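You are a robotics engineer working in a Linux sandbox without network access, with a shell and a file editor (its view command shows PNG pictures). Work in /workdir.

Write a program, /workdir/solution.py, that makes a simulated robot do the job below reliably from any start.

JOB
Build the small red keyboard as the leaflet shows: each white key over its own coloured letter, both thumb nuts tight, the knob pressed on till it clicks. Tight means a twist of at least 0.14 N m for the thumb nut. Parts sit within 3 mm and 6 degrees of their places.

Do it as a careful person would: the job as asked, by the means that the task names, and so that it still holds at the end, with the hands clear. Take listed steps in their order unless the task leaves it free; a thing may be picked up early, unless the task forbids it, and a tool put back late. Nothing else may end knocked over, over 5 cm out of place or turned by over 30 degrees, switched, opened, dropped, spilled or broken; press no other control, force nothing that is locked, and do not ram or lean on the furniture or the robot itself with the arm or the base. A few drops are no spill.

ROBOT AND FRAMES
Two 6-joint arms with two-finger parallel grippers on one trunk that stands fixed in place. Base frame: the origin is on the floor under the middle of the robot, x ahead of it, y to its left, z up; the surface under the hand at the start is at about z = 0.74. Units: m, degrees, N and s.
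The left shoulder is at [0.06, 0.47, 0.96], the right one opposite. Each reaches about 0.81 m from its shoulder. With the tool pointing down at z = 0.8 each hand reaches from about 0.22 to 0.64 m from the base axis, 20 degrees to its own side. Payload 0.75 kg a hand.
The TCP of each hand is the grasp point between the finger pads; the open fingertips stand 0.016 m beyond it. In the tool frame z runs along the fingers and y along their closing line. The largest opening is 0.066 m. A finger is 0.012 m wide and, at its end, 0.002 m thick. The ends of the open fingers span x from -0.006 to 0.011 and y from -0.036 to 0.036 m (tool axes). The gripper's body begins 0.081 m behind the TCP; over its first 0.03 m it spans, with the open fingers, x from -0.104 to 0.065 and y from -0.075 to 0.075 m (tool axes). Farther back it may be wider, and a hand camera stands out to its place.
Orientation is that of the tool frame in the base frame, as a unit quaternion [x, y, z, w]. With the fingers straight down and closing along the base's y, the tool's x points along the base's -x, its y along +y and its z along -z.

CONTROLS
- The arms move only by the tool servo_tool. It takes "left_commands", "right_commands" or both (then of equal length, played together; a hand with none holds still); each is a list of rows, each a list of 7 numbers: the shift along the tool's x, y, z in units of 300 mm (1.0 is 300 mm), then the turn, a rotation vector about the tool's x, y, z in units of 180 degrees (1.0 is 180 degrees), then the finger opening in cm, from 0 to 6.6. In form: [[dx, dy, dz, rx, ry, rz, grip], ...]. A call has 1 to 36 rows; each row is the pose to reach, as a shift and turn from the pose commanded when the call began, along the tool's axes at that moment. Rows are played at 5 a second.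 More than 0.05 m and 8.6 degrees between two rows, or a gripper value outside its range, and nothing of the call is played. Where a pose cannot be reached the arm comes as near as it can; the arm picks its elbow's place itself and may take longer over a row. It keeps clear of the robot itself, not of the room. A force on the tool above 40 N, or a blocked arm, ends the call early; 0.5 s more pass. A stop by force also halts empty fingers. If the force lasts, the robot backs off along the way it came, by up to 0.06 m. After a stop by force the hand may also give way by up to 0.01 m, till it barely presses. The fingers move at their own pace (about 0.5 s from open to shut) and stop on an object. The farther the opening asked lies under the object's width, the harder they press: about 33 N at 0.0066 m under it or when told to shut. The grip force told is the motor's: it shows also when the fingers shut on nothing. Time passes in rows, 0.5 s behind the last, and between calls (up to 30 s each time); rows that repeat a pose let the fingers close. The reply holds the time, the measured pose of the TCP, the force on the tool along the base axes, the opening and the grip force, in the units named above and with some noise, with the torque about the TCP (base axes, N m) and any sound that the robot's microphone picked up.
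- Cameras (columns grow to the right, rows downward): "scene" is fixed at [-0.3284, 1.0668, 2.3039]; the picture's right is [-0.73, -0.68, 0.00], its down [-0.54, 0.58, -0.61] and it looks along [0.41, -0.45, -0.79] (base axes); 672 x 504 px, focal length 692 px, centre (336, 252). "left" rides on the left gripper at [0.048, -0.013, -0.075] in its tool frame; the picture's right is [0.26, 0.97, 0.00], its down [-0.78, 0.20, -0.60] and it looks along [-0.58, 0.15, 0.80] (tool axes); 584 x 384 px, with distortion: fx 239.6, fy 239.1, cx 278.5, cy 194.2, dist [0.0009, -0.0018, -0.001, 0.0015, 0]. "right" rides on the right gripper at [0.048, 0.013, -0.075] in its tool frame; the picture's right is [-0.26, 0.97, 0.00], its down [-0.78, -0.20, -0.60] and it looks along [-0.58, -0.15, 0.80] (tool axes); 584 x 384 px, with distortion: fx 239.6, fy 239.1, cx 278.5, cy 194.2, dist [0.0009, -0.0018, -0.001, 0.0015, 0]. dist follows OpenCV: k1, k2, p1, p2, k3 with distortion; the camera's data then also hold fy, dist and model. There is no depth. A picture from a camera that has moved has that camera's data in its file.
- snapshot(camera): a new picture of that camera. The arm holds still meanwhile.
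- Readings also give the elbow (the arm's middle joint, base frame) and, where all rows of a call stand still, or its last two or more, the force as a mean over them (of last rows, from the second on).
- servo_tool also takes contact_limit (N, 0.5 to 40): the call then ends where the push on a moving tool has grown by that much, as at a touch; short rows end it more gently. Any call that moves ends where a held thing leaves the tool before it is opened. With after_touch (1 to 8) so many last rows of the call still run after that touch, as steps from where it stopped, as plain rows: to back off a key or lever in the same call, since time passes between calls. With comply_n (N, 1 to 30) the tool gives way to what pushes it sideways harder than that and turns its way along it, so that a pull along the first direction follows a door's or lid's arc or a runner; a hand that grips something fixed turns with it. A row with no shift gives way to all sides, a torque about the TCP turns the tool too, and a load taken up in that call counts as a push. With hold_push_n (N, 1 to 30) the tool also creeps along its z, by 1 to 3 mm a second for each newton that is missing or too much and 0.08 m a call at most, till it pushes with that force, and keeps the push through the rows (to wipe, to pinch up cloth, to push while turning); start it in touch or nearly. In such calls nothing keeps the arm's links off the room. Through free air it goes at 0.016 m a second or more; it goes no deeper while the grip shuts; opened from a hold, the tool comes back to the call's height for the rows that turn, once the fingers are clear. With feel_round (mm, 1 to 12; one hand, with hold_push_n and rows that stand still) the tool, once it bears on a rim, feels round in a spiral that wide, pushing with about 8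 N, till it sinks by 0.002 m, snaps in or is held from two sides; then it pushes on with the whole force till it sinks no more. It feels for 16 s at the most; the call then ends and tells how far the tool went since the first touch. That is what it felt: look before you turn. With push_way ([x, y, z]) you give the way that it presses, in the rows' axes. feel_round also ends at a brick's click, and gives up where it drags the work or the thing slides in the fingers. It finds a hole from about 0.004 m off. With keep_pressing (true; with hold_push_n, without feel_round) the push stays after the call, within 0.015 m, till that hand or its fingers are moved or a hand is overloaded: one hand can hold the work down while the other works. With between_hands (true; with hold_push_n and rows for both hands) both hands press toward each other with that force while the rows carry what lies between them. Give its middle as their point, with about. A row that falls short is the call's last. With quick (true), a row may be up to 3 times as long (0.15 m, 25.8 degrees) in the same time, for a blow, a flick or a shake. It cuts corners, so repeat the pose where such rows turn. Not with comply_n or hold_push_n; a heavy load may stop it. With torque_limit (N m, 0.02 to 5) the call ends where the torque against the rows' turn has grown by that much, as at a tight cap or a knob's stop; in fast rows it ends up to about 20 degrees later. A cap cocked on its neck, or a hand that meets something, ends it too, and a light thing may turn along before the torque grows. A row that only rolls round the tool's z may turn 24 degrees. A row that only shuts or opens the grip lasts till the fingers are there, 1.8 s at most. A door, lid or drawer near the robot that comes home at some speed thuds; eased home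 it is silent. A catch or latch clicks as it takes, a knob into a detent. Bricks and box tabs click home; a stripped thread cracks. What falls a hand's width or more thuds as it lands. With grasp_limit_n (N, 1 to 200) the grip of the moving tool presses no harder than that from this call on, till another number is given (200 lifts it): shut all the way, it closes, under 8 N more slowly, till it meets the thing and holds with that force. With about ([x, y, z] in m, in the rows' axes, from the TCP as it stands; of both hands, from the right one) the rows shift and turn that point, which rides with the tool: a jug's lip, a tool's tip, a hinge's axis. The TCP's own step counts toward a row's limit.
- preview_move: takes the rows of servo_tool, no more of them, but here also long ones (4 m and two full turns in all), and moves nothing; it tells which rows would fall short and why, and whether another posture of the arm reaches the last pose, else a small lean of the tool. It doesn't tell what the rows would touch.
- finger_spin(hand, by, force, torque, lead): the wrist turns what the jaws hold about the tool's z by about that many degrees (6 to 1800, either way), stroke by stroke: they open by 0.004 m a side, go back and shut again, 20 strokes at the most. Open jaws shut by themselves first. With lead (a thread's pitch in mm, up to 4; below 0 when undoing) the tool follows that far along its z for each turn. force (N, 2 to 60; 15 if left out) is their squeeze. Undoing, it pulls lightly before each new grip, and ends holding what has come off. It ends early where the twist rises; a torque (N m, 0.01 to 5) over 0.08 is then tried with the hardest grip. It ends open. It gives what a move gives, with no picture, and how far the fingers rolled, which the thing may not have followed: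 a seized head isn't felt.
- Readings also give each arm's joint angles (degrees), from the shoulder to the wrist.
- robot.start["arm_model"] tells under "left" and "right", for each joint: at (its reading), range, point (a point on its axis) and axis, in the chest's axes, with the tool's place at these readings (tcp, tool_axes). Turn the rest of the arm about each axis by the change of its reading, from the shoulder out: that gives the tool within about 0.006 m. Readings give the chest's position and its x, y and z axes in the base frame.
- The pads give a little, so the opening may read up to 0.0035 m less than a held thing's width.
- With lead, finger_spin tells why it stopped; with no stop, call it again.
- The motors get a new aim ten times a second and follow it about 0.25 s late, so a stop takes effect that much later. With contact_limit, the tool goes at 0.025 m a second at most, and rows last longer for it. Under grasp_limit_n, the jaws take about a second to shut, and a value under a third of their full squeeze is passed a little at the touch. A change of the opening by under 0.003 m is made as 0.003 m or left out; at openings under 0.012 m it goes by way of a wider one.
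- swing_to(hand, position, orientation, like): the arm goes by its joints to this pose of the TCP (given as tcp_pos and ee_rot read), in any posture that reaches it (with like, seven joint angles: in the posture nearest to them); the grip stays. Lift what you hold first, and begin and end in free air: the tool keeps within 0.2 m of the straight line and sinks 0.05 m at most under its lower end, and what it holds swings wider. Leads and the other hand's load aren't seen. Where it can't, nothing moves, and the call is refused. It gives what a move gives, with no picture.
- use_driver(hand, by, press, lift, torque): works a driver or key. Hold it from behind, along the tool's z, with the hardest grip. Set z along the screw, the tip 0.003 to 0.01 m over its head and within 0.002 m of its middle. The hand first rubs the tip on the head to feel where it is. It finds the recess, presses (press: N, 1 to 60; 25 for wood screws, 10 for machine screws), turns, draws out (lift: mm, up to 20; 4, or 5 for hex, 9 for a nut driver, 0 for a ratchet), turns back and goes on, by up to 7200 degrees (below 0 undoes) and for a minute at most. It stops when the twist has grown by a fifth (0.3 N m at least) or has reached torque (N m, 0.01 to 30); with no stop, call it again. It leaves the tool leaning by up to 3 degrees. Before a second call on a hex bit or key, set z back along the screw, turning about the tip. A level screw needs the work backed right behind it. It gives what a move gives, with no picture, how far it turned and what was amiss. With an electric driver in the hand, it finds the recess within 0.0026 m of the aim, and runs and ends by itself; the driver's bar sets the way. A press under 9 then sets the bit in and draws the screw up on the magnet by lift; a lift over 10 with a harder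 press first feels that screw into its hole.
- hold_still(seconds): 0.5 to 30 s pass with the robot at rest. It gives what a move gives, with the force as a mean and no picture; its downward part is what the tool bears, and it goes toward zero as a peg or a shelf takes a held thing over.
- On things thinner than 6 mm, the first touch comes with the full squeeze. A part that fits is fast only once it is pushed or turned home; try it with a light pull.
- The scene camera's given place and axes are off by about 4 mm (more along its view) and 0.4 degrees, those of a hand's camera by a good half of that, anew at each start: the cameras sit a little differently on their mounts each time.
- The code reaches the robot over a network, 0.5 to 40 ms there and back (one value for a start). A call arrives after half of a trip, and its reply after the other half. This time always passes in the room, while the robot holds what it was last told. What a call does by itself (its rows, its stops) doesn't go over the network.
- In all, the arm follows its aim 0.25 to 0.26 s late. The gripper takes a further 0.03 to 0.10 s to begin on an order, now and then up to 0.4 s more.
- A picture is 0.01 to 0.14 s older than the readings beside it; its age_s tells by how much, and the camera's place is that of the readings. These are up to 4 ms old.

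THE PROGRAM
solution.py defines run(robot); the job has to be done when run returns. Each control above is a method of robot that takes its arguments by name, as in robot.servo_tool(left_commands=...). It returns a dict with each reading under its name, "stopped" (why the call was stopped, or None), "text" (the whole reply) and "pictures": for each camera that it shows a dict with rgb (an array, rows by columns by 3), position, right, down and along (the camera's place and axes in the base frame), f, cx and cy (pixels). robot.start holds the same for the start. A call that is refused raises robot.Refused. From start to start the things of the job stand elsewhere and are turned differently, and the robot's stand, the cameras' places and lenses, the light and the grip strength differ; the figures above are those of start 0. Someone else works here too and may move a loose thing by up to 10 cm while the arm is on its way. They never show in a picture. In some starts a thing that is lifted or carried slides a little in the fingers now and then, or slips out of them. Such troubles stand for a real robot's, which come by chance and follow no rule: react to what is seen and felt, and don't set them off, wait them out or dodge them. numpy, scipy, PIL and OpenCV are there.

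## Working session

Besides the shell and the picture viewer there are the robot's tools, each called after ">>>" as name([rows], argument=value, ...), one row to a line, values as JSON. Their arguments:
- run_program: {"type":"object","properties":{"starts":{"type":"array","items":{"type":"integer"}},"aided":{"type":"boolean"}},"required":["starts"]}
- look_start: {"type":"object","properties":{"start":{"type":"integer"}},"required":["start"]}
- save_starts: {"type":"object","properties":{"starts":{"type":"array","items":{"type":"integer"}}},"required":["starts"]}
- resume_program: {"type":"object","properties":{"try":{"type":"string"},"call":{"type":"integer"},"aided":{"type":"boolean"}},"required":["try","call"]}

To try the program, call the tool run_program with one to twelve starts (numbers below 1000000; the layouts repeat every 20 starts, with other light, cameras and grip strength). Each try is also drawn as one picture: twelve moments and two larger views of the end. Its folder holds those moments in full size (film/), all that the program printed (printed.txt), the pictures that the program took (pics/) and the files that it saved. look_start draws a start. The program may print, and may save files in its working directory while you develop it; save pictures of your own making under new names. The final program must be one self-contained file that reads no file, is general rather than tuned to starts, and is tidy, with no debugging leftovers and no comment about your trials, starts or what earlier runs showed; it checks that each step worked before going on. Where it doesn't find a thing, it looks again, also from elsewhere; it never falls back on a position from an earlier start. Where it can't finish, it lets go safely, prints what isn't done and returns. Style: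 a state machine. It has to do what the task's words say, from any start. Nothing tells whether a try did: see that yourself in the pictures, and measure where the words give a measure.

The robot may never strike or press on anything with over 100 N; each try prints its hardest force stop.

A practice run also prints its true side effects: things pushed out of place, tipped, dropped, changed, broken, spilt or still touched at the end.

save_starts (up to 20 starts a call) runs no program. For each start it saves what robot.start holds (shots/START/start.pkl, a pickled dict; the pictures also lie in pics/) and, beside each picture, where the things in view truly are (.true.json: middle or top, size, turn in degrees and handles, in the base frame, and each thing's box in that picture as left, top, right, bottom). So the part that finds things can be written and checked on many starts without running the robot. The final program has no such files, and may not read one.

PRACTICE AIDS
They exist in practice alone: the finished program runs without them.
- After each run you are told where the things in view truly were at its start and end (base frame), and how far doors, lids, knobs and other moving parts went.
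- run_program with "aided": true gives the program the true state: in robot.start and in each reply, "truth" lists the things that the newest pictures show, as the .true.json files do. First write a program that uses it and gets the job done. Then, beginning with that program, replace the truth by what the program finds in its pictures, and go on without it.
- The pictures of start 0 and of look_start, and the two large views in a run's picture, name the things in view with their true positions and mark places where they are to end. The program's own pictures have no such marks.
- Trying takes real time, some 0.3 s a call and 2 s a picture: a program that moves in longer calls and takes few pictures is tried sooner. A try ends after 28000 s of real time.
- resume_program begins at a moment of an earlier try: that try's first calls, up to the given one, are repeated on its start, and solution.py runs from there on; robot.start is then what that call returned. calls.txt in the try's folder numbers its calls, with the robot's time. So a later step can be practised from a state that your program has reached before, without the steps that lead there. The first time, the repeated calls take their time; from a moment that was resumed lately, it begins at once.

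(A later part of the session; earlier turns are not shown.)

```bash
cd /workdir; cat src/25_parts.py src/40_vision.py
```

```text
# ---------------------------------------------------------------------------
# The kit. In the case's frame x runs along the key row, y to the rear and z up
# from the table. A part's frame has the same axes when the part is in place.
# ---------------------------------------------------------------------------

TABLE, BOARD = 740.0, 6.0
BED, DECK = 15.5, 35.7
PIN_ROW, STUD_SPAN, SHAFT = 36.5, 108.0, (50.0, 75.5)
NOTES = ('C', 'D', 'E', 'F', 'G', 'A', 'B', "C'")
WHITE_PLACES = dict(zip(NOTES, (np.arange(8) - 3.5) * 23.5))
BLACK_PLACES = (-73.1, -44.4, -2.6, 23.5, 49.6)
HEAD = 11.1
TAILS = {'C': (-HEAD, 1.8), 'D': (-7.1, 7.1), 'E': (-1.8, HEAD), 'F': (-HEAD, 1.8),
         'G': (-7.1, 4.45), 'A': (-4.45, 7.1), 'B': (-1.8, HEAD), "C'": (-HEAD, HEAD)}


def case_body():
    pieces = [box(-119.5, 119.5, -97.2, 97.2, 0, 15.1, 'lacquer', edges=None),
              box(-95.2, 95.2, -89.5, 49.5, 14, BED, 'felt', edges=None),
              box(-95.25, 95.25, -97.2, -89.5, 14, 21, 'lacquer'),
              box(-95.25, 95.25, 49.5, 97.1, 14, DECK, 'lacquer'),
              box(-119.15, -95.25, -97.2, 96.3, 15.1, DECK, 'walnut'),
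              box(95.25, 119.15, -97.2, 96.3, 15.1, DECK, 'walnut'),
              cone(*SHAFT, 39, 48.2, 2.9, 2.9, 'steel', 12),
              Piece(circle(0, 0, DECK, 5.45, 6), circle(0, 0, 39, 5.45, 6), 'steel').moved(shift(*SHAFT) @ turn(Z, 30))]
    pieces += [cone(x, PIN_ROW, DECK, 57.5, 2.4, 2.4, 'steel', 12) for x in (-STUD_SPAN, STUD_SPAN)]
    pieces += [spot(x, -73.6, BED, 8.6, note) for note, x in WHITE_PLACES.items()]
    pieces += [spot(-84.1 + 5.02 * i, 61.35 + 5.02 * j, 35.9, 1.2, 'hole', 6) for i in range(10) for j in range(6)]
    return Body(pieces, relief=28)


def white_key_body(note):
    left, right = TAILS[note]
    return Body([box(-HEAD, HEAD, -67.5, -19.5, 0, 20, 'ivory'), box(left, right, -19.5, 67.5, 0, 20, 'ivory'),
                 spot(0, -53.5, 20, 8.5, note), square_spot((left + right) / 2, 56.5, 20, 1.9, 'hole')])


def black_key_body():
    return Body([box(-5.85, 5.85, -42.5, 42.5, 0, 20, 'ebony'), square_spot(0, 31.5, 20, 1.9, 'hole'),
                 Piece(rectangle(-5.85, 5.85, -42.5, 19.5, 20), rectangle(-5.2, 5.2, -37.3, 19.5, 31), 'ebony')], relief=8)


def rail_body():
    return Body([box(-11, 11, -119, 119, 0, 14, 'walnut')]
                + [spot(0, y, 14, 3.1, 'hole', 12) for y in (-STUD_SPAN, STUD_SPAN)])


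def nut_body():
    return Body([cone(0, 0, 0, 4, 6, 6, 'brass', 12), cone(0, 0, 4, 13, 11.2, 11.2, 'brass'), spot(0, 0, 13, 2.5, 'hole', 12)])


def knob_body():
    return Body([cone(0, 0, 0, 1.2, 12.7, 12.7, 'ivory'), cone(0, 0, 1.2, 20, 10.3, 9.2, 'ivory')])


BODIES = {'case': case_body(), 'board': Body([box(-145, 145, -102.2, 102.2, 1, BOARD, 'board')], relief=0),
          'black': black_key_body(), 'rail': rail_body(), 'nut': nut_body(), 'knob': knob_body(),
          **{note: white_key_body(note) for note in NOTES}}

ROUND = ('nut', 'knob')


class Thing:
    """Something on the table, and where it is believed to be."""

    def __init__(self, kind, T):
        self.kind, self.body, self.pose = kind, BODIES[kind], T

    @property
    def middle(self):
        return apply(self.pose, self.body.centre)

    def overlaps(self, other):
        return any(a.body.depth_inside(apply(inverse(a.pose) @ b.pose, b.body.points)).max() > 3
                   or a.body.depth_inside(apply(inverse(a.pose), [b.middle])).max() > 0
                   for a, b in ((self, other), (other, self)))


def levelled(T):
    return shift(*T[:2, 3], TABLE) @ turn(Z, heading(T[:3, 0]))


# ---------------------------------------------------------------------------
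# Vision: a body's pose is fitted to the edges that a picture shows.
# ---------------------------------------------------------------------------

OPPONENT = np.array([[0.33, 0.33, 0.33], [0.7, -0.7, 0.0], [0.4, 0.4, -0.8]])
PROFILE_STEP = 0.5


def tone(rgb):
    """Log brightness, redness and yellowness; their differences depend little on light and colour cast."""
    return np.log(np.maximum(rgb, 0) + 12.0) @ OPPONENT.T


class Picture:
    """A picture with its camera's pose and the things that hide a part of it."""

    def __init__(self, data, camera, hidden=()):
        self.rgb = np.asarray(data['rgb'], np.float32)
        self.size = np.array(self.rgb.shape[1::-1])
        self.focal = np.array([data['f'], data.get('fy', data['f'])], float)
        self.centre = np.array([data['cx'], data['cy']], float)
        self.distortion = np.array(data.get('dist', np.zeros(5)), float)
        self.camera, self.hidden, self.mask = camera, list(hidden), None

    @property
    def eye(self):
        return self.camera[:3, 3]

    def bent(self, flat):
        k1, k2, p1, p2, k3 = self.distortion
        x, y = np.clip(flat[..., 0], -2, 2), np.clip(flat[..., 1], -2, 2)
        r2 = x * x + y * y
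        radial = r2 * (k1 + r2 * (k2 + r2 * k3))
        return np.stack([x * radial + 2 * p1 * x * y + p2 * (r2 + 2 * x * x),
                         y * radial + 2 * p2 * x * y + p1 * (r2 + 2 * y * y)], -1)

    def project(self, points):
        local = (points - self.eye) @ self.camera[:3, :3]
        flat = local[..., :2] / np.maximum(local[..., 2:], 1e-3)
        return (flat + self.bent(flat)) * self.focal + self.centre

    def rays(self, pixels):
        flat = (pixels - self.centre) / self.focal
        flat = flat - self.bent(flat)
        return unit(np.concatenate([flat, np.ones_like(flat[..., :1])], -1) @ self.camera[:3, :3].T)

    def inside(self, pixels, margin=3):
        return ((pixels > margin) & (pixels < self.size - 1 - margin)).all(-1)

    def clear(self):
        """At a quarter of the size: 1 where the hand leaves the view free."""
        if self.mask is None:
            pixels = 4.0 * np.stack(np.meshgrid(*map(np.arange, self.size // 4)), -1)
            owner = cast(self.eye, self.rays(pixels).reshape(-1, 3), self.hidden)[3]
            self.mask = np.float32(owner < 0).reshape(pixels.shape[:2])
        return self.mask

    def colours(self, pixels, image=None):
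        """Colours at a two-dimensional array of pixels."""
        return cv2.remap(self.rgb if image is None else image, pixels.astype(np.float32), None,
                         cv2.INTER_CUBIC, borderMode=cv2.BORDER_REPLICATE)


class Edges:
    """The points on a body's edges that should show in a picture, and the edges seen near each of them."""

    def __init__(self, picture, body, T, others, reach):
        self.picture = picture
        self.choose(body, T, others, reach)
        if len(self.points):
            self.search(reach)

    def choose(self, body, T, others, reach):
        picture = self.picture
        points = apply(T, body.points)
        sight = points - picture.eye
        facing = np.einsum('nkj,nj->nk', body.normals @ T[:3, :3].T, sight) < 0
        pixels = picture.project(points)
        along = (picture.project(points + 0.1 * body.directions @ T[:3, :3].T) - pixels) / 0.1
        distinct = ~body.tiny | (reach <= np.maximum(3, 3 * picture.focal[0] / np.linalg.norm(sight, axis=1)))
        showing = np.where(body.outline, facing.sum(1) == 1, facing.any(1)) & distinct
        index = np.flatnonzero(showing & picture.inside(pixels))
        across = unit(along[index])[:, ::-1] * (1, -1)
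        probes = pixels[index, None] + np.array([0, -1.3, 1.3, -4, 4])[:, None] * across[:, None]
        hits = cast(picture.eye, picture.rays(probes).reshape(-1, 3), [(body, T)] + list(others) + picture.hidden)
        distance, paint, normal, owner = (a.reshape(len(index), 5, *a.shape[1:]) for a in hits)
        own_distance = np.linalg.norm(sight[index], axis=1)
        covered = (owner > 0) & (distance < own_distance[:, None] - 3)
        same_paint = paint[:, 1] == paint[:, 2]
        folded = (normal[:, 1] * normal[:, 2]).sum(1) < 0.9
        keep = ((distance[:, 0] > own_distance - 1) & ~covered.any(1) & (~same_paint | folded)
                & (owner[:, 1:3] == 0).any(1))
        self.index = index[keep]
        self.points, self.pixels, self.across = body.points[self.index], pixels[self.index], across[keep]
        self.paints = paint[keep, 1:3]
        spacing = np.linalg.norm(along[self.index], axis=1) * body.lengths[self.index]
        self.weight = np.minimum(1, spacing / 4) * np.where(same_paint[keep], 0.25, 1.0)

    def search(self, reach):
        steps = np.arange(-reach - 2, reach + 2.1, PROFILE_STEP)
        line = self.pixels[:, None] + steps[:, None] * self.across[:, None]
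        beside = self.across[:, None, ::-1] * (1, -1)
        profile = np.mean([self.picture.colours(line + k * beside) for k in (-1, 0, 1)], axis=0)
        slope = ndimage.gaussian_filter1d(profile, 1.4, axis=1, order=1, mode='nearest') / PROFILE_STEP
        size = np.linalg.norm(slope, axis=2)
        change = (slope / (ndimage.gaussian_filter1d(profile, 3, axis=1) + 20)) @ OPPONENT.T
        likeness = 0
        for ground in ('table', 'board'):
            contrast = np.diff(tone(PAINT_COLOURS[np.where(self.paints, self.paints, PAINT_INDEX[ground])]), axis=1)
            agreement = np.clip(0.4 + (unit(change) * unit(contrast)).sum(2), 0.05, 1)
            likeness = np.maximum(likeness, np.where(np.linalg.norm(contrast, axis=2) > 0.3, agreement, 0.7))
        strength = (change ** 2).sum(2)
        strength = likeness * strength / (strength + 0.035 ** 2)
        before, here, after = size[:, :-2], size[:, 1:-1], size[:, 2:]
        peak = (here > before) & (here >= after) & (np.abs(steps[1:-1]) <= reach)
        peak &= here > 0.4 * ndimage.maximum_filter1d(size, 11, axis=1)[:, 1:-1]
        strength = np.where(peak & self.picture.inside(line[:, 1:-1], 1), strength[:, 1:-1], 0)
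        place = steps[1:-1] + PROFILE_STEP * np.clip(0.5 * (before - after) / (before + after - 2 * here - 1e-9), -1, 1)
        best = np.argsort(-strength, axis=1)[:, :4]
        self.places, self.strengths = np.take_along_axis(place, best, 1), np.take_along_axis(strength, best, 1)

    def misses(self, T, spread):
        """For each point: how far off the likely edge lies (pixels), and how sure that edge is."""
        moved = ((self.picture.project(apply(T, self.points)) - self.pixels) * self.across).sum(1)
        off = self.places - moved[:, None]
        chance = self.strengths * np.exp(-0.5 * (off / spread) ** 2)
        total = chance.sum(1)
        return (chance * off).sum(1) / (total + 1e-12), total / (total + 0.15)

    def jacobian(self, T):
        """Pixels across each edge for a twist of the body in its own frame."""
        to_camera = inverse(self.picture.camera) @ T
        local = apply(to_camera, self.points)
        scaled = self.across * self.picture.focal / local[:, 2:]
        gradient = np.c_[scaled, -(scaled * local[:, :2]).sum(1) / local[:, 2]] @ to_camera[:3, :3]
        return np.c_[gradient, np.cross(self.points, gradient)]


class Fit:
    """A fitted pose; score is the share of the expected edges that were found, extent their amount."""

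    def __init__(self, T, information=np.zeros((6, 6)), score=0.0, extent=0.0):
        self.pose, self.information, self.score, self.extent = T, information, score, extent


def fit(pictures, body, guess, prior, others=(), reach=8, anchor=None):
    """Fit a body's pose from a guess within reach pixels. prior is the information on its lying at anchor."""
    T, anchor = guess, guess if anchor is None else anchor
    spread = reach / 2
    while True:
        last = spread < 1.2
        views = [Edges(picture, body, T, others, np.ceil(2 * spread + 1)) for picture in pictures]
        views = [view for view in views if len(view.points)]
        if not views:
            return Fit(guess)
        for _ in range(6):
            information, pull, found = np.zeros((6, 6)), np.zeros(6), 0.0
            for view in views:
                miss, sure = view.misses(T, spread)
                J, weight = view.jacobian(T), view.weight * sure / (0.5 + 0.5 * spread) ** 2
                information += J.T @ (J * weight[:, None])
                pull += J.T @ (weight * miss)
                found += view.weight @ sure
            T = T @ from_twist(np.linalg.solve(information + prior, pull - prior @ to_twist(inverse(anchor) @ T)))
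            spread = max(0.8, spread * 0.9)
        if last:
            extent = sum(view.weight.sum() for view in views)
            return Fit(T, information, found / extent, extent)


def best_fit(pictures, body, guess, prior, others=(), reaches=(3, 7, 14)):
    """The best of the fits that search more or less far from a guess."""
    return max((fit(pictures, body, guess, prior, others, reach) for reach in reaches), key=lambda found: found.score)
```

```bash
cd /workdir; cat src/45_search.py src/47_detect.py src/50_arm.py
```

```text
# ---------------------------------------------------------------------------
# Searching: pictures are laid flat and compared with drawings of a body.
# ---------------------------------------------------------------------------

def level_grid(centre, half, pitch):
    """Points on a level square round centre; rows follow x and columns y."""
    steps = np.arange(-int(half / pitch), int(half / pitch) + 1) * pitch
    return centre + np.stack(np.meshgrid(steps, steps, 0.0, indexing='ij'), -1)[:, :, 0]


def flattened(pictures, grid):
    """The colours that pictures show on a grid of points, steep and near views first, and where any shows."""
    colours, total = np.zeros(grid.shape, np.float32), np.zeros(grid.shape[:2], np.float32)
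    for picture in pictures:
        pixels, sight = picture.project(grid), grid - picture.eye
        distance = np.linalg.norm(sight, axis=-1)
        clear = picture.colours(pixels / 4, picture.clear()) > 0.9
        weight = (clear & picture.inside(pixels, 1) & (sight[..., 2] < -0.5 * distance)) * (200 / distance) ** 4
        colours += weight[..., None] * picture.colours(pixels)
        total += weight
    return colours / (total[..., None] + 1e-9), total > 0


def likeness_map(view, seen, drawing, weight):
    """For each shift of a drawing over a view: how well the two agree, from 0 to 1."""
    def slide(image, kernel):
        return cv2.matchTemplate(np.float32(image), np.float32(kernel), cv2.TM_CCORR)

    weight, view = weight / weight.sum(), view * seen
    drawing = drawing - (weight * drawing).sum()
    share = np.maximum(slide(seen, weight), 1e-3)
    view_mean, drawing_mean = slide(view, weight) / share, slide(seen, weight * drawing) / share
    joint = slide(view, weight * drawing) - share * view_mean * drawing_mean
    view_spread = slide(view * view, weight) - share * view_mean ** 2
    drawing_spread = (weight * drawing ** 2).sum()
    return joint / np.sqrt((np.maximum(view_spread, 0) + 0.1 * drawing_spread) * drawing_spread + 1e-9)


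def matches(pictures, body, cue, poses, span, pitch, eye=None):
    """Slide a body, in each of some poses with a common middle, up to span mm over the level.

    cue turns colours into the one number that sets the body off. It is drawn as seen from eye, or
    else from above. Gives (likeness, pose) for each local best, the best first.
    """
    corners = apply(poses[0], body.corners)
    middle = apply(poses[0], body.centre)
    centre = np.r_[middle[:2], corners[:, 2].max() - body.relief]
    half = pitch * np.ceil((np.linalg.norm(corners - middle, axis=1).max() + (8 if eye is None else 20)) / pitch)
    colours, seen = flattened(pictures, level_grid(centre, half + span, pitch))
    view, grid = cue(colours), level_grid(centre, half, pitch)
    eye = centre + 5000 * Z if eye is None else eye
    rim = cv2.getStructuringElement(cv2.MORPH_ELLIPSE, (2 * int(7 / pitch + 0.5) + 1,) * 2)
    shades = cue(PAINT_COLOURS)
    shades[0] = shades[:2].mean()
    maps = []
    for T in poses:
        _, paint, _, owner = cast(eye, unit(grid - eye).reshape(-1, 3), [(body, T)])
        weight = cv2.dilate(np.float32(owner == 0).reshape(grid.shape[:2]), rim)
        maps.append(likeness_map(view, seen, shades[paint].reshape(weight.shape), weight))
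    best, which = np.max(maps, axis=0), np.argmax(maps, axis=0)
    peaks = np.argwhere((best == ndimage.maximum_filter(best, 2 * int(10 / pitch) + 1)) & (best > 0.2))
    found = [(best[i, j], shift(*pitch * ((i, j) - np.array(best.shape) // 2)) @ poses[which[i, j]]) for i, j in peaks]
    return sorted(found, key=lambda match: -match[0])


def turned_about_middle(body, T, angles):
    middle = apply(T, body.centre)
    return [shift(*middle) @ turn(Z, angle) @ shift(*-middle) @ T for angle in angles]


def redness(rgb):
    return tone(rgb)[..., 1]


def yellowness(rgb):
    return tone(rgb)[..., 2]


def blue_light(rgb):
    return np.log(np.maximum(rgb[..., 2], 0) + 12)


def level_guesses(pictures, thing, cue, span, angle):
    """Where the case or a board seems to be, up to span mm and some degrees from its pose."""
    poses = turned_about_middle(thing.body, thing.pose, np.arange(-angle, angle + 1, 4))
    return [thing.pose] + [T for _, T in matches(pictures, thing.body, cue, poses, span, 4)[:2]]


def aim_guesses(picture, T):
    """Where a pose would seem to be if the camera were aimed somewhat otherwise than it reads."""
    return [picture.camera @ turn(X, up) @ turn(Y, across) @ inverse(picture.camera) @ T
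            for up, across in product(np.arange(-7.5, 8, 2.5), repeat=2)]


def find_case(picture, guesses, scene=()):
    """The case's fit from the best of some guesses, or None."""
    fits = [fit([picture], BODIES['case'], T, stiffness(15, 3), scene, reach=12) for T in guesses]
    best = max(fits, key=lambda found: found.score * min(found.extent, 100))
    best = best_fit([picture], BODIES['case'], best.pose, stiffness(8, 2), scene)
    return best if best.score > 0.62 and best.extent > 60 else None


# ---------------------------------------------------------------------------
# Finding the loose parts.
# ---------------------------------------------------------------------------

FAMILIES = ((NOTES, 'D', blue_light), (('black',), 'black', blue_light), (('rail',), 'rail', redness),
            (('nut',), 'nut', yellowness), (('knob',), 'knob', blue_light))
LYING = stiffness(6, 6)
BELIEVABLE = 0.5


def best_views(pictures, body, T, count):
    """The pictures that show most of a body, and that from nearest."""
    def worth(picture):
        points = apply(T, body.points[::4])
        pixels = picture.project(points)
        showing = picture.inside(pixels) & (picture.colours(pixels[None] / 4, picture.clear())[0] > 0.5)
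        return (showing / np.linalg.norm(points - picture.eye, axis=1) ** 2).sum()

    return sorted(pictures, key=worth, reverse=True)[:count]


def hue_agreement(pictures, kind, T, scene):
    """From 0 to 1: how well a white key's disc has its note's hue."""
    if kind not in NOTES:
        return 1.0
    points = apply(T, np.vstack([circle(0, -53.5, 20.1, 6.2, 12), circle(0, -32, 20.1, 6.2, 12)]))
    contrasts = []
    for picture in pictures:
        pixels, sight = picture.project(points), points - picture.eye
        free = cast(picture.eye, unit(sight), list(scene) + picture.hidden)[0] > np.linalg.norm(sight, axis=1) - 2
        free = (free & picture.inside(pixels) & (unit(sight) @ T[:3, 2] < -0.25)).reshape(2, -1)
        if free.sum(1).min() > 4:
            disc, ivory = tone(picture.colours(pixels.reshape(2, -1, 2)))[..., 1:]
            contrasts.append(np.median(disc[free[0]], axis=0) - np.median(ivory[free[1]], axis=0))
    if not contrasts:
        return 0.85
    seen, expected = np.mean(contrasts, axis=0), (tone(np.array(PAINTS[kind])) - tone(np.array(PAINTS['ivory'])))[1:]
    return np.exp(-(degrees_between(seen, expected) / 70) ** 2) * min(1, np.linalg.norm(seen) / 0.08)


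def fit_part(pictures, kind, guess, scene, prior=LYING, reaches=(9,)):
    """Fit a part in the best pictures; its score allows for the colour of its disc."""
    pictures = best_views(pictures, BODIES[kind], guess, 3)
    found = best_fit(pictures, BODIES[kind], guess, prior, scene, reaches)
    found.score *= hue_agreement(pictures, kind, found.pose, scene) * min(1, found.extent / 12)
    return found


def resting(kind, xy, height, turned):
    """The pose in which a part, so turned, has its middle over a point and its lowest corner at a height."""
    body = BODIES[kind]
    T = turned @ shift(*-body.centre)
    return shift(*xy, height - apply(T, body.corners)[:, 2].min()) @ T


def attitudes(kind, yaw, toppled):
    """The ways in which a part whose outline points along yaw may lie."""
    if kind in ROUND:
        return [turn(Z, a) @ turn(Y, 90) for a in range(0, 360, 30)] + [turn(Y, 180)] if toppled else [np.eye(4)]
    return [turn(Z, yaw + a) @ turn(Y, b) for a in (0, 180) for b in ((90, -90, 180) if toppled else (0,))]


def detect(pictures, wanted, centre, span, known, ground):
    """Search round a point for some kinds of parts, beside the known things. ground gives the surface's height."""
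    wanted, found = list(wanted), []
    for toppled in (False, True):
        for kinds, sample, cue in FAMILIES:
            count = sum(kind in kinds for kind in wanted)
            if not count:
                continue
            scene = [(thing.body, thing.pose) for thing in known + found]
            poses = [resting(sample, centre[:2], TABLE + BOARD, turn(Z, a))
                     for a in ((0,) if sample in ROUND else range(0, 180, 6))]
            tried, options = [], []
            for likeness, T in matches(pictures, BODIES[sample], cue, poses, span, 2):
                rough = Thing(sample, T)
                if len(tried) >= count + 4 or likeness < 0.3:
                    break
                if not any(rough.overlaps(other) for other in known + found + tried):
                    tried.append(rough)
                    for kind in set(kinds) & set(wanted):
                        for turned in attitudes(kind, heading(T[:3, 0]), toppled):
                            guess = resting(kind, rough.middle[:2], ground(rough.middle), turned)
                            options.append((fit_part(pictures, kind, guess, scene), kind))
            for option, kind in sorted(options, key=lambda option: -option[0].score):
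                thing = Thing(kind, option.pose)
                if option.score > BELIEVABLE and kind in wanted and not any(map(thing.overlaps, known + found)):
                    wanted.remove(kind)
                    found.append(thing)
                    thing.score = option.score
                    thing.next = max([o.score for o, k in options if o is not option and (k != kind or kind == 'black' and apart(o.pose, option.pose)[1] > 90) and np.linalg.norm(o.pose[:3, 3] - option.pose[:3, 3]) < 30], default=0)
            log(toppled, sample, 'rest', np.array(sorted([o.score for o, k in options if not any(map(Thing(k, o.pose).overlaps, found))])[-2:]))
    return found


# ---------------------------------------------------------------------------
# The arms. Their joints read off by small constant angles, which pictures of
# the case reveal, and rest short of their aim by what friction holds back.
# ---------------------------------------------------------------------------

JOINTS = [0, 1, 3, 4, 5, 6]
DOWN = turn(Y, 180)
FRICTION = np.radians([0.25, 0.52, 0.38, 0.08, 0.1, 0.28])
RUN_UP = np.radians([0.7, -1.3, -0.9, -1.7, 2.2, 2.0])
EASING = (1, 1, 0.5, 0.25, 0.12, 0.06, 0.03, 0)
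FULLY_OPEN = 66.0
TWIST_WEIGHT = np.r_[np.ones(3), np.full(3, 200.0 ** 2)]


class Trouble(Exception):
    """A step went otherwise than planned."""


def read_pose(axes, position):
    return pose(Rotation.from_matrix(np.array(axes, float).T).as_matrix(), 1000 * np.array(position))


def camera_of(data):
    return read_pose([data['right'], data['down'], data['along']], data['position'])


def finger_body(gap, margin=0.0):
    """The fingers in the tool's frame."""
    pieces = []
    for sign in (1, -1):
        def ring(x0, x1, y0, y1, z):
            return rectangle(x0 - margin, x1 + margin,
                             *sorted([sign * (gap / 2 + y0 - margin), sign * (gap / 2 + y1 + margin)]), z)
        rings = [(ring(-17, 25, 2, 27, -58), ring(3, 12, 0, 2, 16 + margin)),
                 (ring(-17, 31, 5, 27, -58), ring(0, 28, 3.5, 27, -38))]
        pieces += [Piece(near, far, 'finger', edges=None) for near, far in rings]
    return Body(pieces)


class Chain:
    """An arm's kinematics."""

    def __init__(self, start, side):
        model, chest = start['arm_model'][side], read_pose(start['chest axes'], start['chest position'])
        self.zero, self.limits = (np.radians(np.array(model[key])[JOINTS]) for key in ('at', 'range'))
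        self.points = apply(chest, 1000 * np.array(model['point'])[JOINTS])
        self.axes = unit(np.array(model['axis'])[JOINTS]) @ chest[:3, :3].T
        self.tool = chest @ read_pose(model['tool_axes'], model['tcp'])
        shoulder, elbow, wrist = self.points[[1, 2, 4]]
        self.shoulder, self.wrist = shoulder, apply(inverse(self.tool), wrist)
        self.span = np.linalg.norm(elbow - shoulder) + np.linalg.norm(wrist - elbow)

    def forward(self, joints):
        """The tool's pose and its Jacobian."""
        R, at, axes, points = np.eye(3), np.zeros(3), [], []
        for axis, point, angle in zip(self.axes, self.points, joints - self.zero):
            axes.append(R @ axis)
            points.append(R @ point + at)
            R = R @ rotation(axis * angle)
            at = points[-1] - R @ point
        T = pose(R, at) @ self.tool
        return T, np.vstack([np.cross(axes, T[:3, 3] - points).T, np.transpose(axes)])

    def at(self, joints):
        return self.forward(joints)[0]

    def spare_reach(self, T):
        return self.span - np.linalg.norm(apply(T, self.wrist) - self.shoulder)

    def solve(self, T, near=None):
        """The joints for a pose of the tool, or None."""
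        if near is None:
            swing = heading(apply(T, self.wrist) - self.shoulder) - heading(self.points[4] - self.shoulder)
            near = np.radians([np.degrees(self.zero[0]) + wrapped(swing) * self.axes[0, 2], 30, 60, 0, 80, 0])
            here, J = self.forward(near)
            near[5] = np.radians(heading(here[:3, :3].T @ T[:3, 0])) * (J[3:, 5] @ here[:3, 2])
            joints = self.solve(T, near)
            return None if joints is None else np.r_[joints[:5], np.radians(wrapped(np.degrees(joints[5])))]
        joints = np.array(near)
        for _ in range(25):
            here, J = self.forward(joints)
            miss = np.r_[T[:3, 3] - here[:3, 3], cv2.Rodrigues(T[:3, :3] @ here[:3, :3].T)[0].ravel()]
            step = np.linalg.solve(J.T @ (J * TWIST_WEIGHT[:, None]) + 1e-2 * np.eye(6), J.T @ (TWIST_WEIGHT * miss))
            joints += step * min(1, 0.4 / (np.abs(step).max() + 1e-12))
            if np.abs(step).max() < 1e-4:
                return joints if np.abs(miss[:3]).max() < 0.3 else None
        return None


class Arm:
    def __init__(self, robot, side):
        self.robot, self.side = robot, side
        self.chain = Chain(robot.start, side)
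        self.offsets, self.opening = np.zeros(6), FULLY_OPEN
        self.read(robot.start)
        self.aim = self.joints.copy()
        self.told_mount = inverse(self.chain.at(self.joints)) @ camera_of(robot.start['pictures'][side])
        self.mount = self.told_mount

    def read(self, reply):
        """Take in a reply; the joint angles are sharpened by the more finely given pose."""
        self.reply = reply
        joints = np.radians(np.array(self.reading('joint angles'))[JOINTS])
        here, J = self.chain.forward(joints)
        told = pose(Rotation.from_quat(self.reading('ee_rot')).as_matrix(), 1000 * np.array(self.reading('tcp_pos')))
        miss = np.r_[told[:3, 3] - here[:3, 3], rotation_vector(told @ here.T)]
        weight = stiffness(0.12, 0.05)
        self.joints = joints + np.linalg.solve(J.T @ weight @ J + np.eye(6) / np.radians(0.04) ** 2, J.T @ weight @ miss)
        self.gap = 1000 * self.reading('finger_gap')

    def reading(self, name):
        return self.reply[f'{self.side}_{name}']

    @property
    def tool(self):
        return self.chain.at(self.joints + self.offsets)

    def posture(self, T, spare=7.0):
        """Joint readings that put the tool at T, well away from limits and singular postures; or None."""
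        joints = self.chain.solve(T) if self.chain.spare_reach(T) > spare else None
        if joints is None:
            return None
        joints = joints - self.offsets
        room = np.minimum(joints - self.chain.limits[:, 0], self.chain.limits[:, 1] - joints).min()
        return joints if room > np.radians(2) and joints[4] > np.radians(20) else None

    def line(self, first, last, pace):
        """Joint readings along a straight line between two postures, pace mm apart."""
        ends = [self.chain.at(joints)[:3, 3] for joints in (first, last)]
        change = last - first
        swing = np.abs(change[[0, 3, 5]]).sum() + abs(change[[1, 2, 4]].sum())
        count = int(max(np.linalg.norm(ends[1] - ends[0]), np.degrees(swing) * 5) / pace) + 1
        path = []
        for share in np.arange(1, count) / count:
            joints = first + share * change
            straight = self.chain.solve(pose(self.chain.at(joints), ends[0] + share * (ends[1] - ends[0])), joints)
            path.append(joints if straight is None else straight)
        return path + [last]

    def aims_for(self, path):
        """Aims that lead a path by each joint's friction, at most a row apart; and which joints move."""
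        aims, before, lean = [self.aim], self.joints, np.zeros(6)
        for joints in path:
            moving = np.abs(joints - before) > np.radians(0.1)
            lean, before = np.where(moving, np.sign(joints - before), lean), np.where(moving, joints, before)
            distance, angle = apart(self.chain.at(aims[-1]), self.chain.at(joints + lean * FRICTION))
            aims += list(np.linspace(aims[-1], joints + lean * FRICTION, int(max(distance / 44, angle / 7.8)) + 2)[1:])
        return aims[1:], lean != 0

    def follow(self, path, learn=1.0, **options):
        """Play a path of joint readings; learn is the share of the final miss that later moves allow for."""
        aims, moved = self.aims_for(path)
        while aims:
            origin, rows = inverse(self.chain.at(self.aim)), []
            while aims and len(rows) < 19:
                self.aim = aims.pop(0)
                twist = to_twist(origin @ self.chain.at(self.aim))
                rows.append([*map(float, twist[:3] / 300), *map(float, twist[3:] / np.pi), self.opening / 10])
            if not self.play(rows + rows[-1:], **options):
                return False
        self.aim = self.aim + learn * moved * (self.joints - path[-1])
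        return True

    def play(self, rows, **options):
        """One servo call; tells whether it ran to its end."""
        self.read(self.robot.servo_tool(**{f'{self.side}_commands': rows}, **options))
        if self.reply['stopped'] or any('out of reach' in key for key in self.reply):
            self.aim = self.joints
            return False
        return True

    def joints_for(self, T):
        joints = self.posture(T, spare=2.0)
        if joints is None:
            raise Trouble('a pose is out of reach')
        return joints

    def move(self, *poses, pace=32.0, learn=1.0, **options):
        path = [self.joints]
        for T in poses:
            path += self.line(path[-1], self.joints_for(T), pace)
        return self.follow(path[1:], learn, **options)

    def off(self, T, guides):
        """How far sideways the worst of some points of the tool's frame is from where T has it."""
        return np.linalg.norm((apply(self.tool, guides) - apply(T, guides))[:, :2], axis=1).max()

    def settle(self, T, guides, tolerance):
        """Ease down to a pose, always the same way, until the joints' scatter leaves the guides within tolerance."""
        joints = self.joints_for(T)
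        for attempt in range(14):
            if not self.follow([joints + share * RUN_UP for share in EASING], learn=0.4 + 0.4 / (1 + attempt)):
                break
            if self.off(T, guides) < tolerance * (1 + attempt / 10) and abs(self.tool[2, 3] - T[2, 3]) < 1.5:
                return
        raise Trouble('the hand does not come to rest where it should')

    def relax(self):
        """Aim at where the joints are, so that they do not creep on when the arm is shaken."""
        return self.follow([self.joints], learn=0)

    def roll(self, degrees, step, **options):
        """Turn the last joint alone, clockwise seen from above; tells whether it went all the way."""
        calls = int(abs(degrees) / min(170, 34 * step)) + 1
        turns = np.linspace(0, degrees / calls, int(abs(degrees) / calls / step) + 2)[1:]
        rows = [[0.0] * 5 + [float(angle / 180), self.opening / 10] for angle in turns]
        for _ in range(calls):
            self.aim = self.aim - np.radians(turns[-1]) * np.eye(6)[5]
            if not self.play(rows + rows[-1:], **options):
                return False
        return True

    def grip(self, opening, **options):
        self.opening = float(np.clip(opening, 0, FULLY_OPEN))
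        self.play([[0.0] * 6 + [self.opening / 10]] * 3, **options)

    def look(self):
        self.read(self.robot.hold_still(seconds=0.5))
        return self.picture(self.robot.snapshot(camera=self.side)['pictures'][self.side])

    def picture(self, data):
        joints = self.chain.solve(camera_of(data) @ inverse(self.told_mount), self.joints)
        picture = Picture(data, np.eye(4))
        picture.arm, picture.joints = self, self.joints if joints is None else joints
        picture.fingers = finger_body(self.gap, 2.0)
        return self.placed(picture)

    def placed(self, picture):
        """Give a picture the place that the present calibration puts it at."""
        picture.tool = self.chain.at(picture.joints + self.offsets)
        picture.camera, picture.hidden = picture.tool @ self.mount, [(picture.fingers, picture.tool)]
        return picture

    def viewpoint(self, target, yaw, tilt, distance):
        """The tool's pose that shows a point in the part of the picture that the fingers leave free."""
        R = turn(Z, yaw) @ turn(Y, tilt) @ DOWN
        return shift(*target) @ R @ shift(*-apply(self.mount, distance * unit(np.array([0, -0.3, 1]))))
```

```bash
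cd /workdir; cat src/55_calibration.py src/60_bench.py rec.py x_common.py x_survey.py dev.py t_det.py
```

```text
class Sighting:
    """A thing's pose as one picture shows it."""

    def __init__(self, picture, thing, found):
        self.picture, self.thing, self.seen = picture, thing, inverse(picture.camera) @ found.pose
        floor = stiffness(0.15, 0.12) if thing.kind == 'case' else stiffness([0.4, 0.4, 1], 0.5)
        self.information = np.linalg.inv(np.linalg.inv(found.information + stiffness(50, 20)) + np.linalg.inv(floor))
        self.root, self.misfit = np.linalg.cholesky(self.information).T, 0.0


def calibrate(arms, sightings):
    """Fit the arms' joint offsets, their cameras' seats and the sighted things' poses; gives the sightings that agree."""
    usual = np.tile(np.r_[np.radians([1.5, 0.5, 0.7, 3, 3, 4]), [2.0] * 3, np.radians([0.25] * 3)], len(arms))
    groups = {}
    for sighting in sightings:
        groups.setdefault(sighting.thing, []).append(sighting)
    origins = {thing: levelled(thing.pose) if thing.kind in ('case', 'board') else thing.pose for thing in groups}
    priors = {thing: stiffness([200, 200, 0.5], [0.05, 0.05, 60]) if thing.kind in ('case', 'board')
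              else stiffness(50, 20) for thing in groups}

    def misfits(x):
        for arm, own in zip(arms, x.reshape(-1, 12)):
            arm.offsets, arm.mount = own[:6], arm.told_mount @ from_twist(own[6:])
        for picture in {sighting.picture for sighting in sightings}:
            picture.arm.placed(picture)
        rows = [x / usual]
        for thing, group in groups.items():
            twists = [to_twist(inverse(origins[thing]) @ one.picture.camera @ one.seen) for one in group]
            mean = np.linalg.solve(priors[thing] + sum(one.information for one in group),
                                   sum(one.information @ twist for one, twist in zip(group, twists)))
            thing.pose = origins[thing] @ from_twist(mean)
            rows.append(np.sqrt(priors[thing]) @ mean)
            for one, twist in zip(group, twists):
                rows.append(one.root @ (twist - mean))
                one.misfit = np.linalg.norm(rows[-1])
        return np.concatenate(rows)

    known = np.ravel([np.r_[arm.offsets, to_twist(inverse(arm.told_mount) @ arm.mount)] for arm in arms])
    misfits(least_squares(misfits, known, x_scale=usual, loss='soft_l1', f_scale=2, ftol=1e-4, max_nfev=12).x)
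    worst = max(sighting.misfit for sighting in sightings)
    if worst > 7 and len(sightings) > 3:
        return calibrate(arms, [sighting for sighting in sightings if sighting.misfit < max(7, 0.7 * worst)])
    return sightings


# ---------------------------------------------------------------------------
# The bench: what is known to lie where, and how the hands get about over it.
# ---------------------------------------------------------------------------

TRAVEL_HEIGHT = 855.0
TIP = np.array([7.5, 0, 16])
PALM = np.array(rectangle(-104, 65, -75, 75, -81) + rectangle(-104, 65, -75, 75, -140) + rectangle(25, 65, -35, 35, -60), float)


class Bench:
    def __init__(self, robot):
        self.robot = robot
        self.left, self.right = self.arms = Arm(robot, 'left'), Arm(robot, 'right')
        self.case = Thing('case', shift(420, self.left.tool[1, 3], TABLE) @ turn(Z, -90))
        self.things, self.boards, self.sightings = [], [], []

    def scene(self, without=None):
        return [(thing.body, thing.pose) for thing in self.things + [self.case] if thing is not without]

    def overreach(self, T):
        """How far the palm gets into the room behind the kit, where the leaflet leans."""
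        points = apply(T, PALM)
        return max(0.0, (points[:, 0] - self.case.pose[0, 3] - 120 - 0.3 * (points[:, 2] - TABLE)).max())

    def park(self, arm):
        side = np.sign(arm.chain.shoulder[1])
        if side * arm.tool[1, 3] < 380:
            self.rise(arm)
            arm.move(shift(340, 430 * side, 950) @ DOWN)

    def over(self, arm, T):
        """The pose at travel height over another, drawn in as far as the arm's reach asks."""
        T = shift(z=max(0.0, TRAVEL_HEIGHT - T[2, 3])) @ T
        return shift(*unit(T[:3, 3] - arm.chain.shoulder) * min(0.0, 1.2 * (arm.chain.spare_reach(T) - 6))) @ T

    def rise(self, arm):
        if arm.tool[2, 3] < TRAVEL_HEIGHT - 15:
            arm.move(self.over(arm, arm.tool), pace=15)

    def travel(self, arm, T):
        """Go to a pose by way of the travel height, with the other arm out of the way."""
        other = self.right if arm is self.left else self.left
        if abs(T[1, 3] - other.tool[1, 3]) < 450:
            self.park(other)
        self.rise(arm)
        return arm.move(self.over(arm, T), T)

    def view(self, arm, target, yaw=0.0, tilt=0.0, distance=180.0):
        """The viewpoint on a target that is nearest to the wished one and safe to reach; or None."""
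        changes = product(range(-180, 180, 20), range(-50, 31, 10), (1, 1.25, 1.5))
        for more_yaw, more_tilt, farther in sorted(changes, key=lambda c: abs(c[0]) / 30 + abs(c[1]) / 10 + 6 * c[2]):
            T = arm.viewpoint(target, yaw + more_yaw, tilt + more_tilt, distance * farther)
            if T[2, 3] > 835 and -50 < tilt + more_tilt < 35 and not self.overreach(T) and arm.posture(T) is not None:
                return T
        return None

    def look_at(self, arm, target, *wish):
        """A picture of a target; from where the hand is, if it can get to no better place."""
        T = self.view(arm, target, *wish)
        if T is not None:
            self.travel(arm, T)
        return arm.look()

    def nearest_arm(self, point):
        return min(self.arms, key=lambda arm: np.linalg.norm(arm.chain.shoulder - point))

    def sight(self, picture, thing, span, angle):
        """Search a picture for the case or a board, and let what is found improve the calibration."""
        found = find_flat([picture], thing, span, angle)
        if found:
            if not any(sighting.thing is thing for sighting in self.sightings):
                thing.pose = found.pose
            self.sightings = calibrate(self.arms, self.sightings + [Sighting(picture, thing, found)])
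        if not found or self.sightings[-1].picture is not picture: log('cal', picture.arm.side, thing.kind, found and '%.2f %d %.1f' % (found.score, found.extent, self.sightings[-1].misfit), len(self.sightings))

    def measure(self, thing, arm, wishes, pictures=()):
        """Calibrate an arm on the case or a board from several sides. Gives the pictures."""
        pictures = list(pictures)
        for index, (point, *wish) in enumerate(wishes):
            if index >= len(pictures):
                pictures.append(self.look_at(arm, apply(thing.pose, (*point, 20)), *wish))
            count = sum(one.thing is thing and one.picture.arm is arm for one in self.sightings)
            self.sight(arm.placed(pictures[-1]), thing, *((60, 8) if count else (200, 32)))
        if count < 3:
            raise Trouble(f'the {thing.kind} was not seen often enough')
        return pictures


import pickle, time, traceback
np.set_printoptions(precision=2, suppress=True, linewidth=170)
class Recorder:
    def __init__(s, robot):
        s.robot, s.start, s.Refused, s.log = robot, robot.start, robot.Refused, [('start', {}, robot.start)]
    def __getattr__(s, name):
        def call(**kw):
            r = getattr(s.robot, name)(**kw); s.log.append((name, kw, r)); return r
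        return call
    def save(s): pickle.dump(s.log, open('log.pkl', 'wb'))
    def __reduce__(s): return (str, ('robot',))
def run(robot):
    rec = Recorder(robot); t = time.time(); c = time.process_time()
    try: main(rec)
    except BaseException: print(traceback.format_exc()[-1500:])
    finally: rec.save(); print('calls', len(rec.log) - 1, 'real %.0f cpu %.0f' % (time.time() - t, time.process_time() - c))
import sys, types
OFFSET = [0]
def share_module():
    mod = types.ModuleType(__name__); mod.__dict__.update(globals()); sys.modules[__name__] = mod
def save(robot, **kw):
    share_module(); n = len(robot.log) - 1 + OFFSET[0]; pickle.dump(kw, open(f'state_{n}.pkl', 'wb')); print('saved at call', n)
def restore(robot, path):
    share_module(); s = pickle.load(open('/workdir/runs/' + path, 'rb'))
    OFFSET[0] = int(path.split('_')[-1][:-4])
    for a in s['arms']: a.robot = robot
    return s
def log(*a): print(*a)
def _get(s): d = dict(s.__dict__); d['rgb'] = s.rgb.astype('u1'); return d
def _set(s, d): s.__dict__.update(d); s.rgb = d['rgb'].astype('f4')
Picture.__getstate__, Picture.__setstate__ = _get, _set
DATA = []
def tw(T): t = to_twist(T); return np.r_[t[:3], np.degrees(t[3:])]
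def snap(robot, L, tag, **kw):
    p = L.look(); DATA.append(dict(tag=tag, i=len(robot.log) - 1, camera=p.camera, tool=p.tool, gap=L.gap, **kw)); return p
def note(**kw): DATA[-1].update(kw)
def dump(): pickle.dump(DATA, open('data.pkl', 'wb'))
def grasp_at(point, yaw): return shift(*point) @ turn(Z, yaw) @ DOWN @ shift(*-TIP)
CASE_VIEWS = [((0, -20), 0, 0, 300), ((0, -20), 0, 5, 260), ((0, -20), 30, 15, 230), ((-20, 0), 65, 20, 200), ((0, -20), 0, 30, 190),
              ((0, -20), -20, -20, 190), ((20, 0), -80, -10, 200), ((0, 0), -60, 30, 190), ((-50, -40), 0, 0, 160), ((50, -40), 0, 0, 160)]
BOARD_VIEWS = [((0, 0), 0, 10, 300), ((0, 0), 60, -10, 260), ((0, 0), -50, 25, 250), ((0, 0), 150, 10, 220), ((-60, 0), 90, -20, 180)]
def main(robot):
    B = Bench(robot); L, R = B.arms
    try:
        B.measure(B.case, L, CASE_VIEWS, [L.picture(robot.start['pictures']['left'])])
        B.boards = [Thing('board', B.case.pose @ shift(x)) for x in (-310, 310)]
        P = [B.look_at(L, apply(B.case.pose, (x, y, 15)), 0, 10, 230) for x, y in ((220, -60), (220, 60), (-220, 60), (-320, 60), (-420, 60), (-420, -60), (-320, -60), (-220, -60))]
        P += B.measure(B.boards[1], R, BOARD_VIEWS)
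        P += [B.look_at(R, apply(B.boards[1].pose, (x, y, 15)), 0, 10, 230) for x, y in ((-100, 60), (0, 60), (110, 60), (110, -60), (0, -60), (-100, -60))]
        print([np.degrees(a.offsets) for a in B.arms], np.array([s.misfit for s in B.sightings]).round(0))
        save(robot, arms=B.arms, B=B, P=P)
    finally: dump()
import glob,pickle,sys,time,json
_src=''.join(open(f).read() for f in sorted(glob.glob('/workdir/src/[0-9]*.py')))
open('/workdir/lib.py','w').write(_src)
from lib import *
np.set_printoptions(precision=2, suppress=True, linewidth=170)
from mont import mont
def read_camera(p): return pose(Rotation.from_matrix(np.array([p['right'],p['down'],p['along']]).T).as_matrix(),np.array(p['position'])*1000)
def read_tool(r,side): return pose(Rotation.from_quat(r[side+'_ee_rot']).as_matrix(),np.array(r[side+'_tcp_pos'])*1000)
def mm(T): T=T.copy(); T[:3,3]*=1000; return T
def tw(T): t=to_twist(T); return np.r_[t[:3],np.degrees(t[3:])]
def draw(pic,things,others=(),s=2,gamma=0.75,box=None,label=None):
    im=cv2.resize(((np.clip(pic.rgb[...,::-1],0,255)/255)**gamma*255).astype('u1'),None,fx=s,fy=s,interpolation=cv2.INTER_CUBIC)
    for i,(b,T) in enumerate(things):
        e=Edges(pic,b,T,list(things[:i])+list(things[i+1:])+list(others),3)
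        if not len(e.points): continue
        m,sure=e.misses(T,0.8)
        for p,su in zip(e.pixels,sure):
            cv2.circle(im,tuple(int(round(x*16)) for x in (p+.5)*s-.5),int(8*s**.5),(0,255,0) if su>0.5 else (0,0,255),-1,cv2.LINE_AA,4)
    if pic.size[1]==384: im=np.ascontiguousarray(im[::-1,::-1])
    if box: im=np.ascontiguousarray(im[int(box[1]*s):int(box[3]*s),int(box[0]*s):int(box[2]*s)])
    if label is not None: cv2.putText(im,str(label),(5,20),0,0.6,(0,255,255),2)
    return im
def sheet(ims,name='v/a.png',cols=2): mont(ims,'/workdir/'+name,1,cols,rot=False)
def param_fit(make,par,items,iters=8,sig=2.0,verbose=True):
    """items: dicts with pics, T, prior, others, key. make(par,key)->Body. Joint fit of par and poses."""
    par=dict(par); names=list(par); p0=np.array([par[n] for n in names]); keys={it['key'] for it in items}
    for k in range(iters):
        B={key:make(par,key) for key in keys}; dB={}
        for key in keys:
            d=[]
            for n in names:
                b=make({**par,n:par[n]+1e-4},key)
                d.append((b.points-B[key].points)/1e-4 if b.points.shape==B[key].points.shape else 0*B[key].points)
            dB[key]=np.array(d)
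        H=np.eye(len(names))/sig**2; g=-(np.array([par[n] for n in names])-p0)/sig**2; sp=max(0.8,2.0*0.7**k); back=[]; sc=[]
        for it in items:
            it.setdefault('anchor',it['T']); A=np.zeros((6+len(names),)*2); b=np.zeros(6+len(names)); fo=ex=1e-9
            for pic in it['pics']:
                e=Edges(pic,B[it['key']],it['T'],it.get('others',()),np.ceil(2*sp+1))
                if not len(e.points): continue
                m,su=e.misses(it['T'],sp); J=e.jacobian(it['T']); J=np.c_[J,np.einsum('nj,pnj->np',J[:,:3],dB[it['key']][:,e.index])]
                w=e.weight*su/0.7**2; A+=J.T@(J*w[:,None]); b+=J.T@(w*m); fo+=e.weight@su; ex+=e.weight.sum()
            A[:6,:6]+=it['prior']; b[:6]-=it['prior']@to_twist(inverse(it['anchor'])@it['T']); Ai=np.linalg.inv(A[:6,:6])
            H+=A[6:,6:]-A[6:,:6]@Ai@A[:6,6:]; g+=b[6:]-A[6:,:6]@Ai@b[:6]; back.append((Ai,A[:6,6:],b[:6])); it['score']=fo/ex
        d=np.linalg.solve(H,g)*1.3
        for n,x in zip(names,d): par[n]+=x
        for it,(Ai,A,b) in zip(items,back): it['T']=it['T']@from_twist(Ai@(b-A@d))
    sd=np.sqrt(np.diag(np.linalg.inv(H)))
    if verbose: print(' '.join('%s=%.2f(%.2f)'%(n,par[n],s) for n,s in zip(names,sd))); print('scores',np.array([it['score'] for it in items]))
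    return par
def finger_blocks(gap,m=2.5):
    out=[]
    for sg in (1,-1):
        y=lambda a,b:sorted((sg*(gap/2+a),sg*(gap/2+b)))
        out.append(Piece(rectangle(-17-m,25+m,*y(2,27+m),-58),rectangle(3-m,12+m,*y(-m,2+m),16+m),'finger',edges=None))
        out.append(Piece(rectangle(-17-m,34,*y(3.5,27+m),-58),rectangle(0,31,*y(1.5,27+m),-38),'finger',edges=None))
        out.append(Piece(rectangle(-20,25,*y(4,27+m),-90),rectangle(-17-m,25,*y(4,27+m),-58),'finger',edges=None))
    return Body(out)
import os
class Rb: pass
def load(run):
    log=pickle.load(open(f'/workdir/runs/{run}/log.pkl','rb')); f=f'/workdir/runs/{run}/data.pkl'
    return log,(pickle.load(open(f,'rb')) if os.path.exists(f) else None)
def picture_of(log,d):
    data=list(log[d['i']][2]['pictures'].values())[0]
    p=Picture(data,d['camera'],[(finger_body(d['gap'],2.0),d['tool'])]); p.tool=d['tool']; return p
sys.modules['<run_path>']=sys.modules['lib']
def survey(run):
    log,D=load(run); B=pickle.load(open(glob.glob(f'/workdir/runs/{run}/state_*.pkl')[0],'rb'))['B']
    P=[picture_of(log,d) for d in D if d['tag']=='survey']
    for p,d in zip(P,D): p.side=d['side']
    return log,B,P
def bgr(c,gamma=.75): return ((np.clip(c[...,::-1],0,255)/255)**gamma*255).astype('u1')
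def _set(s, d): s.__dict__.update(d); s.rgb = d['rgb'].astype('f4')
Picture.__setstate__=_set
def state(run,k=-1): return pickle.load(open(sorted(glob.glob(f'/workdir/runs/{run}/state_*.pkl'),key=lambda f:int(f.split('_')[-1][:-4]))[k],'rb'))
from dev import *
import lib,lay
lib.log=lambda *a: print('    ',*a) if len(a[-1]) and a[-1].max()>.4 else None
KIT=list(NOTES)+['black']*5+['rail','nut','nut','knob']
def check(n,case,found,verbose=True):
    tr=lay.things(n%20); c=[t for t in tr if 'case' in t['name']][0]; G=shift(c['centre'][0]*1000,c['centre'][1]*1000,740)@turn(Z,c['yaw'])@inverse(case); out=[]
    for th in found:
        m=apply(G,th.middle); t=min(tr,key=lambda t:np.linalg.norm(np.array(t['centre'])*1000-m)); e=m-np.array(t['centre'])*1000
        dy=wrapped(heading((G@th.pose)[:3,0])-t['yaw']) if th.kind not in('nut','knob','rail') else 0
        out.append('%s %.2f/%.2f'%(th.kind,getattr(th,'score',0),getattr(th,'next',0))+(' E%.0f'%np.linalg.norm(e) if 4<np.linalg.norm(e)<20 else '')+(' YAW%.0f'%dy if abs(dy)>3 else '')+(' t%.0f'%degrees_between(th.pose[:3,2],Z) if th.pose[2,2]<.997 else ''))
    print(n,len(found),' | '.join(out))
if __name__=='__main__':
  ims=[]
  for n in map(int,sys.argv[1:]):
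    log,B,P=survey(f'022_start{n}'); t=time.time(); case=Thing('case',B.case)
    found=detect(P,KIT,B.case[:3,3],540,[case],lambda p:746); print('%.0fs'%(time.time()-t),end=' '); check(n,B.case,found)
```

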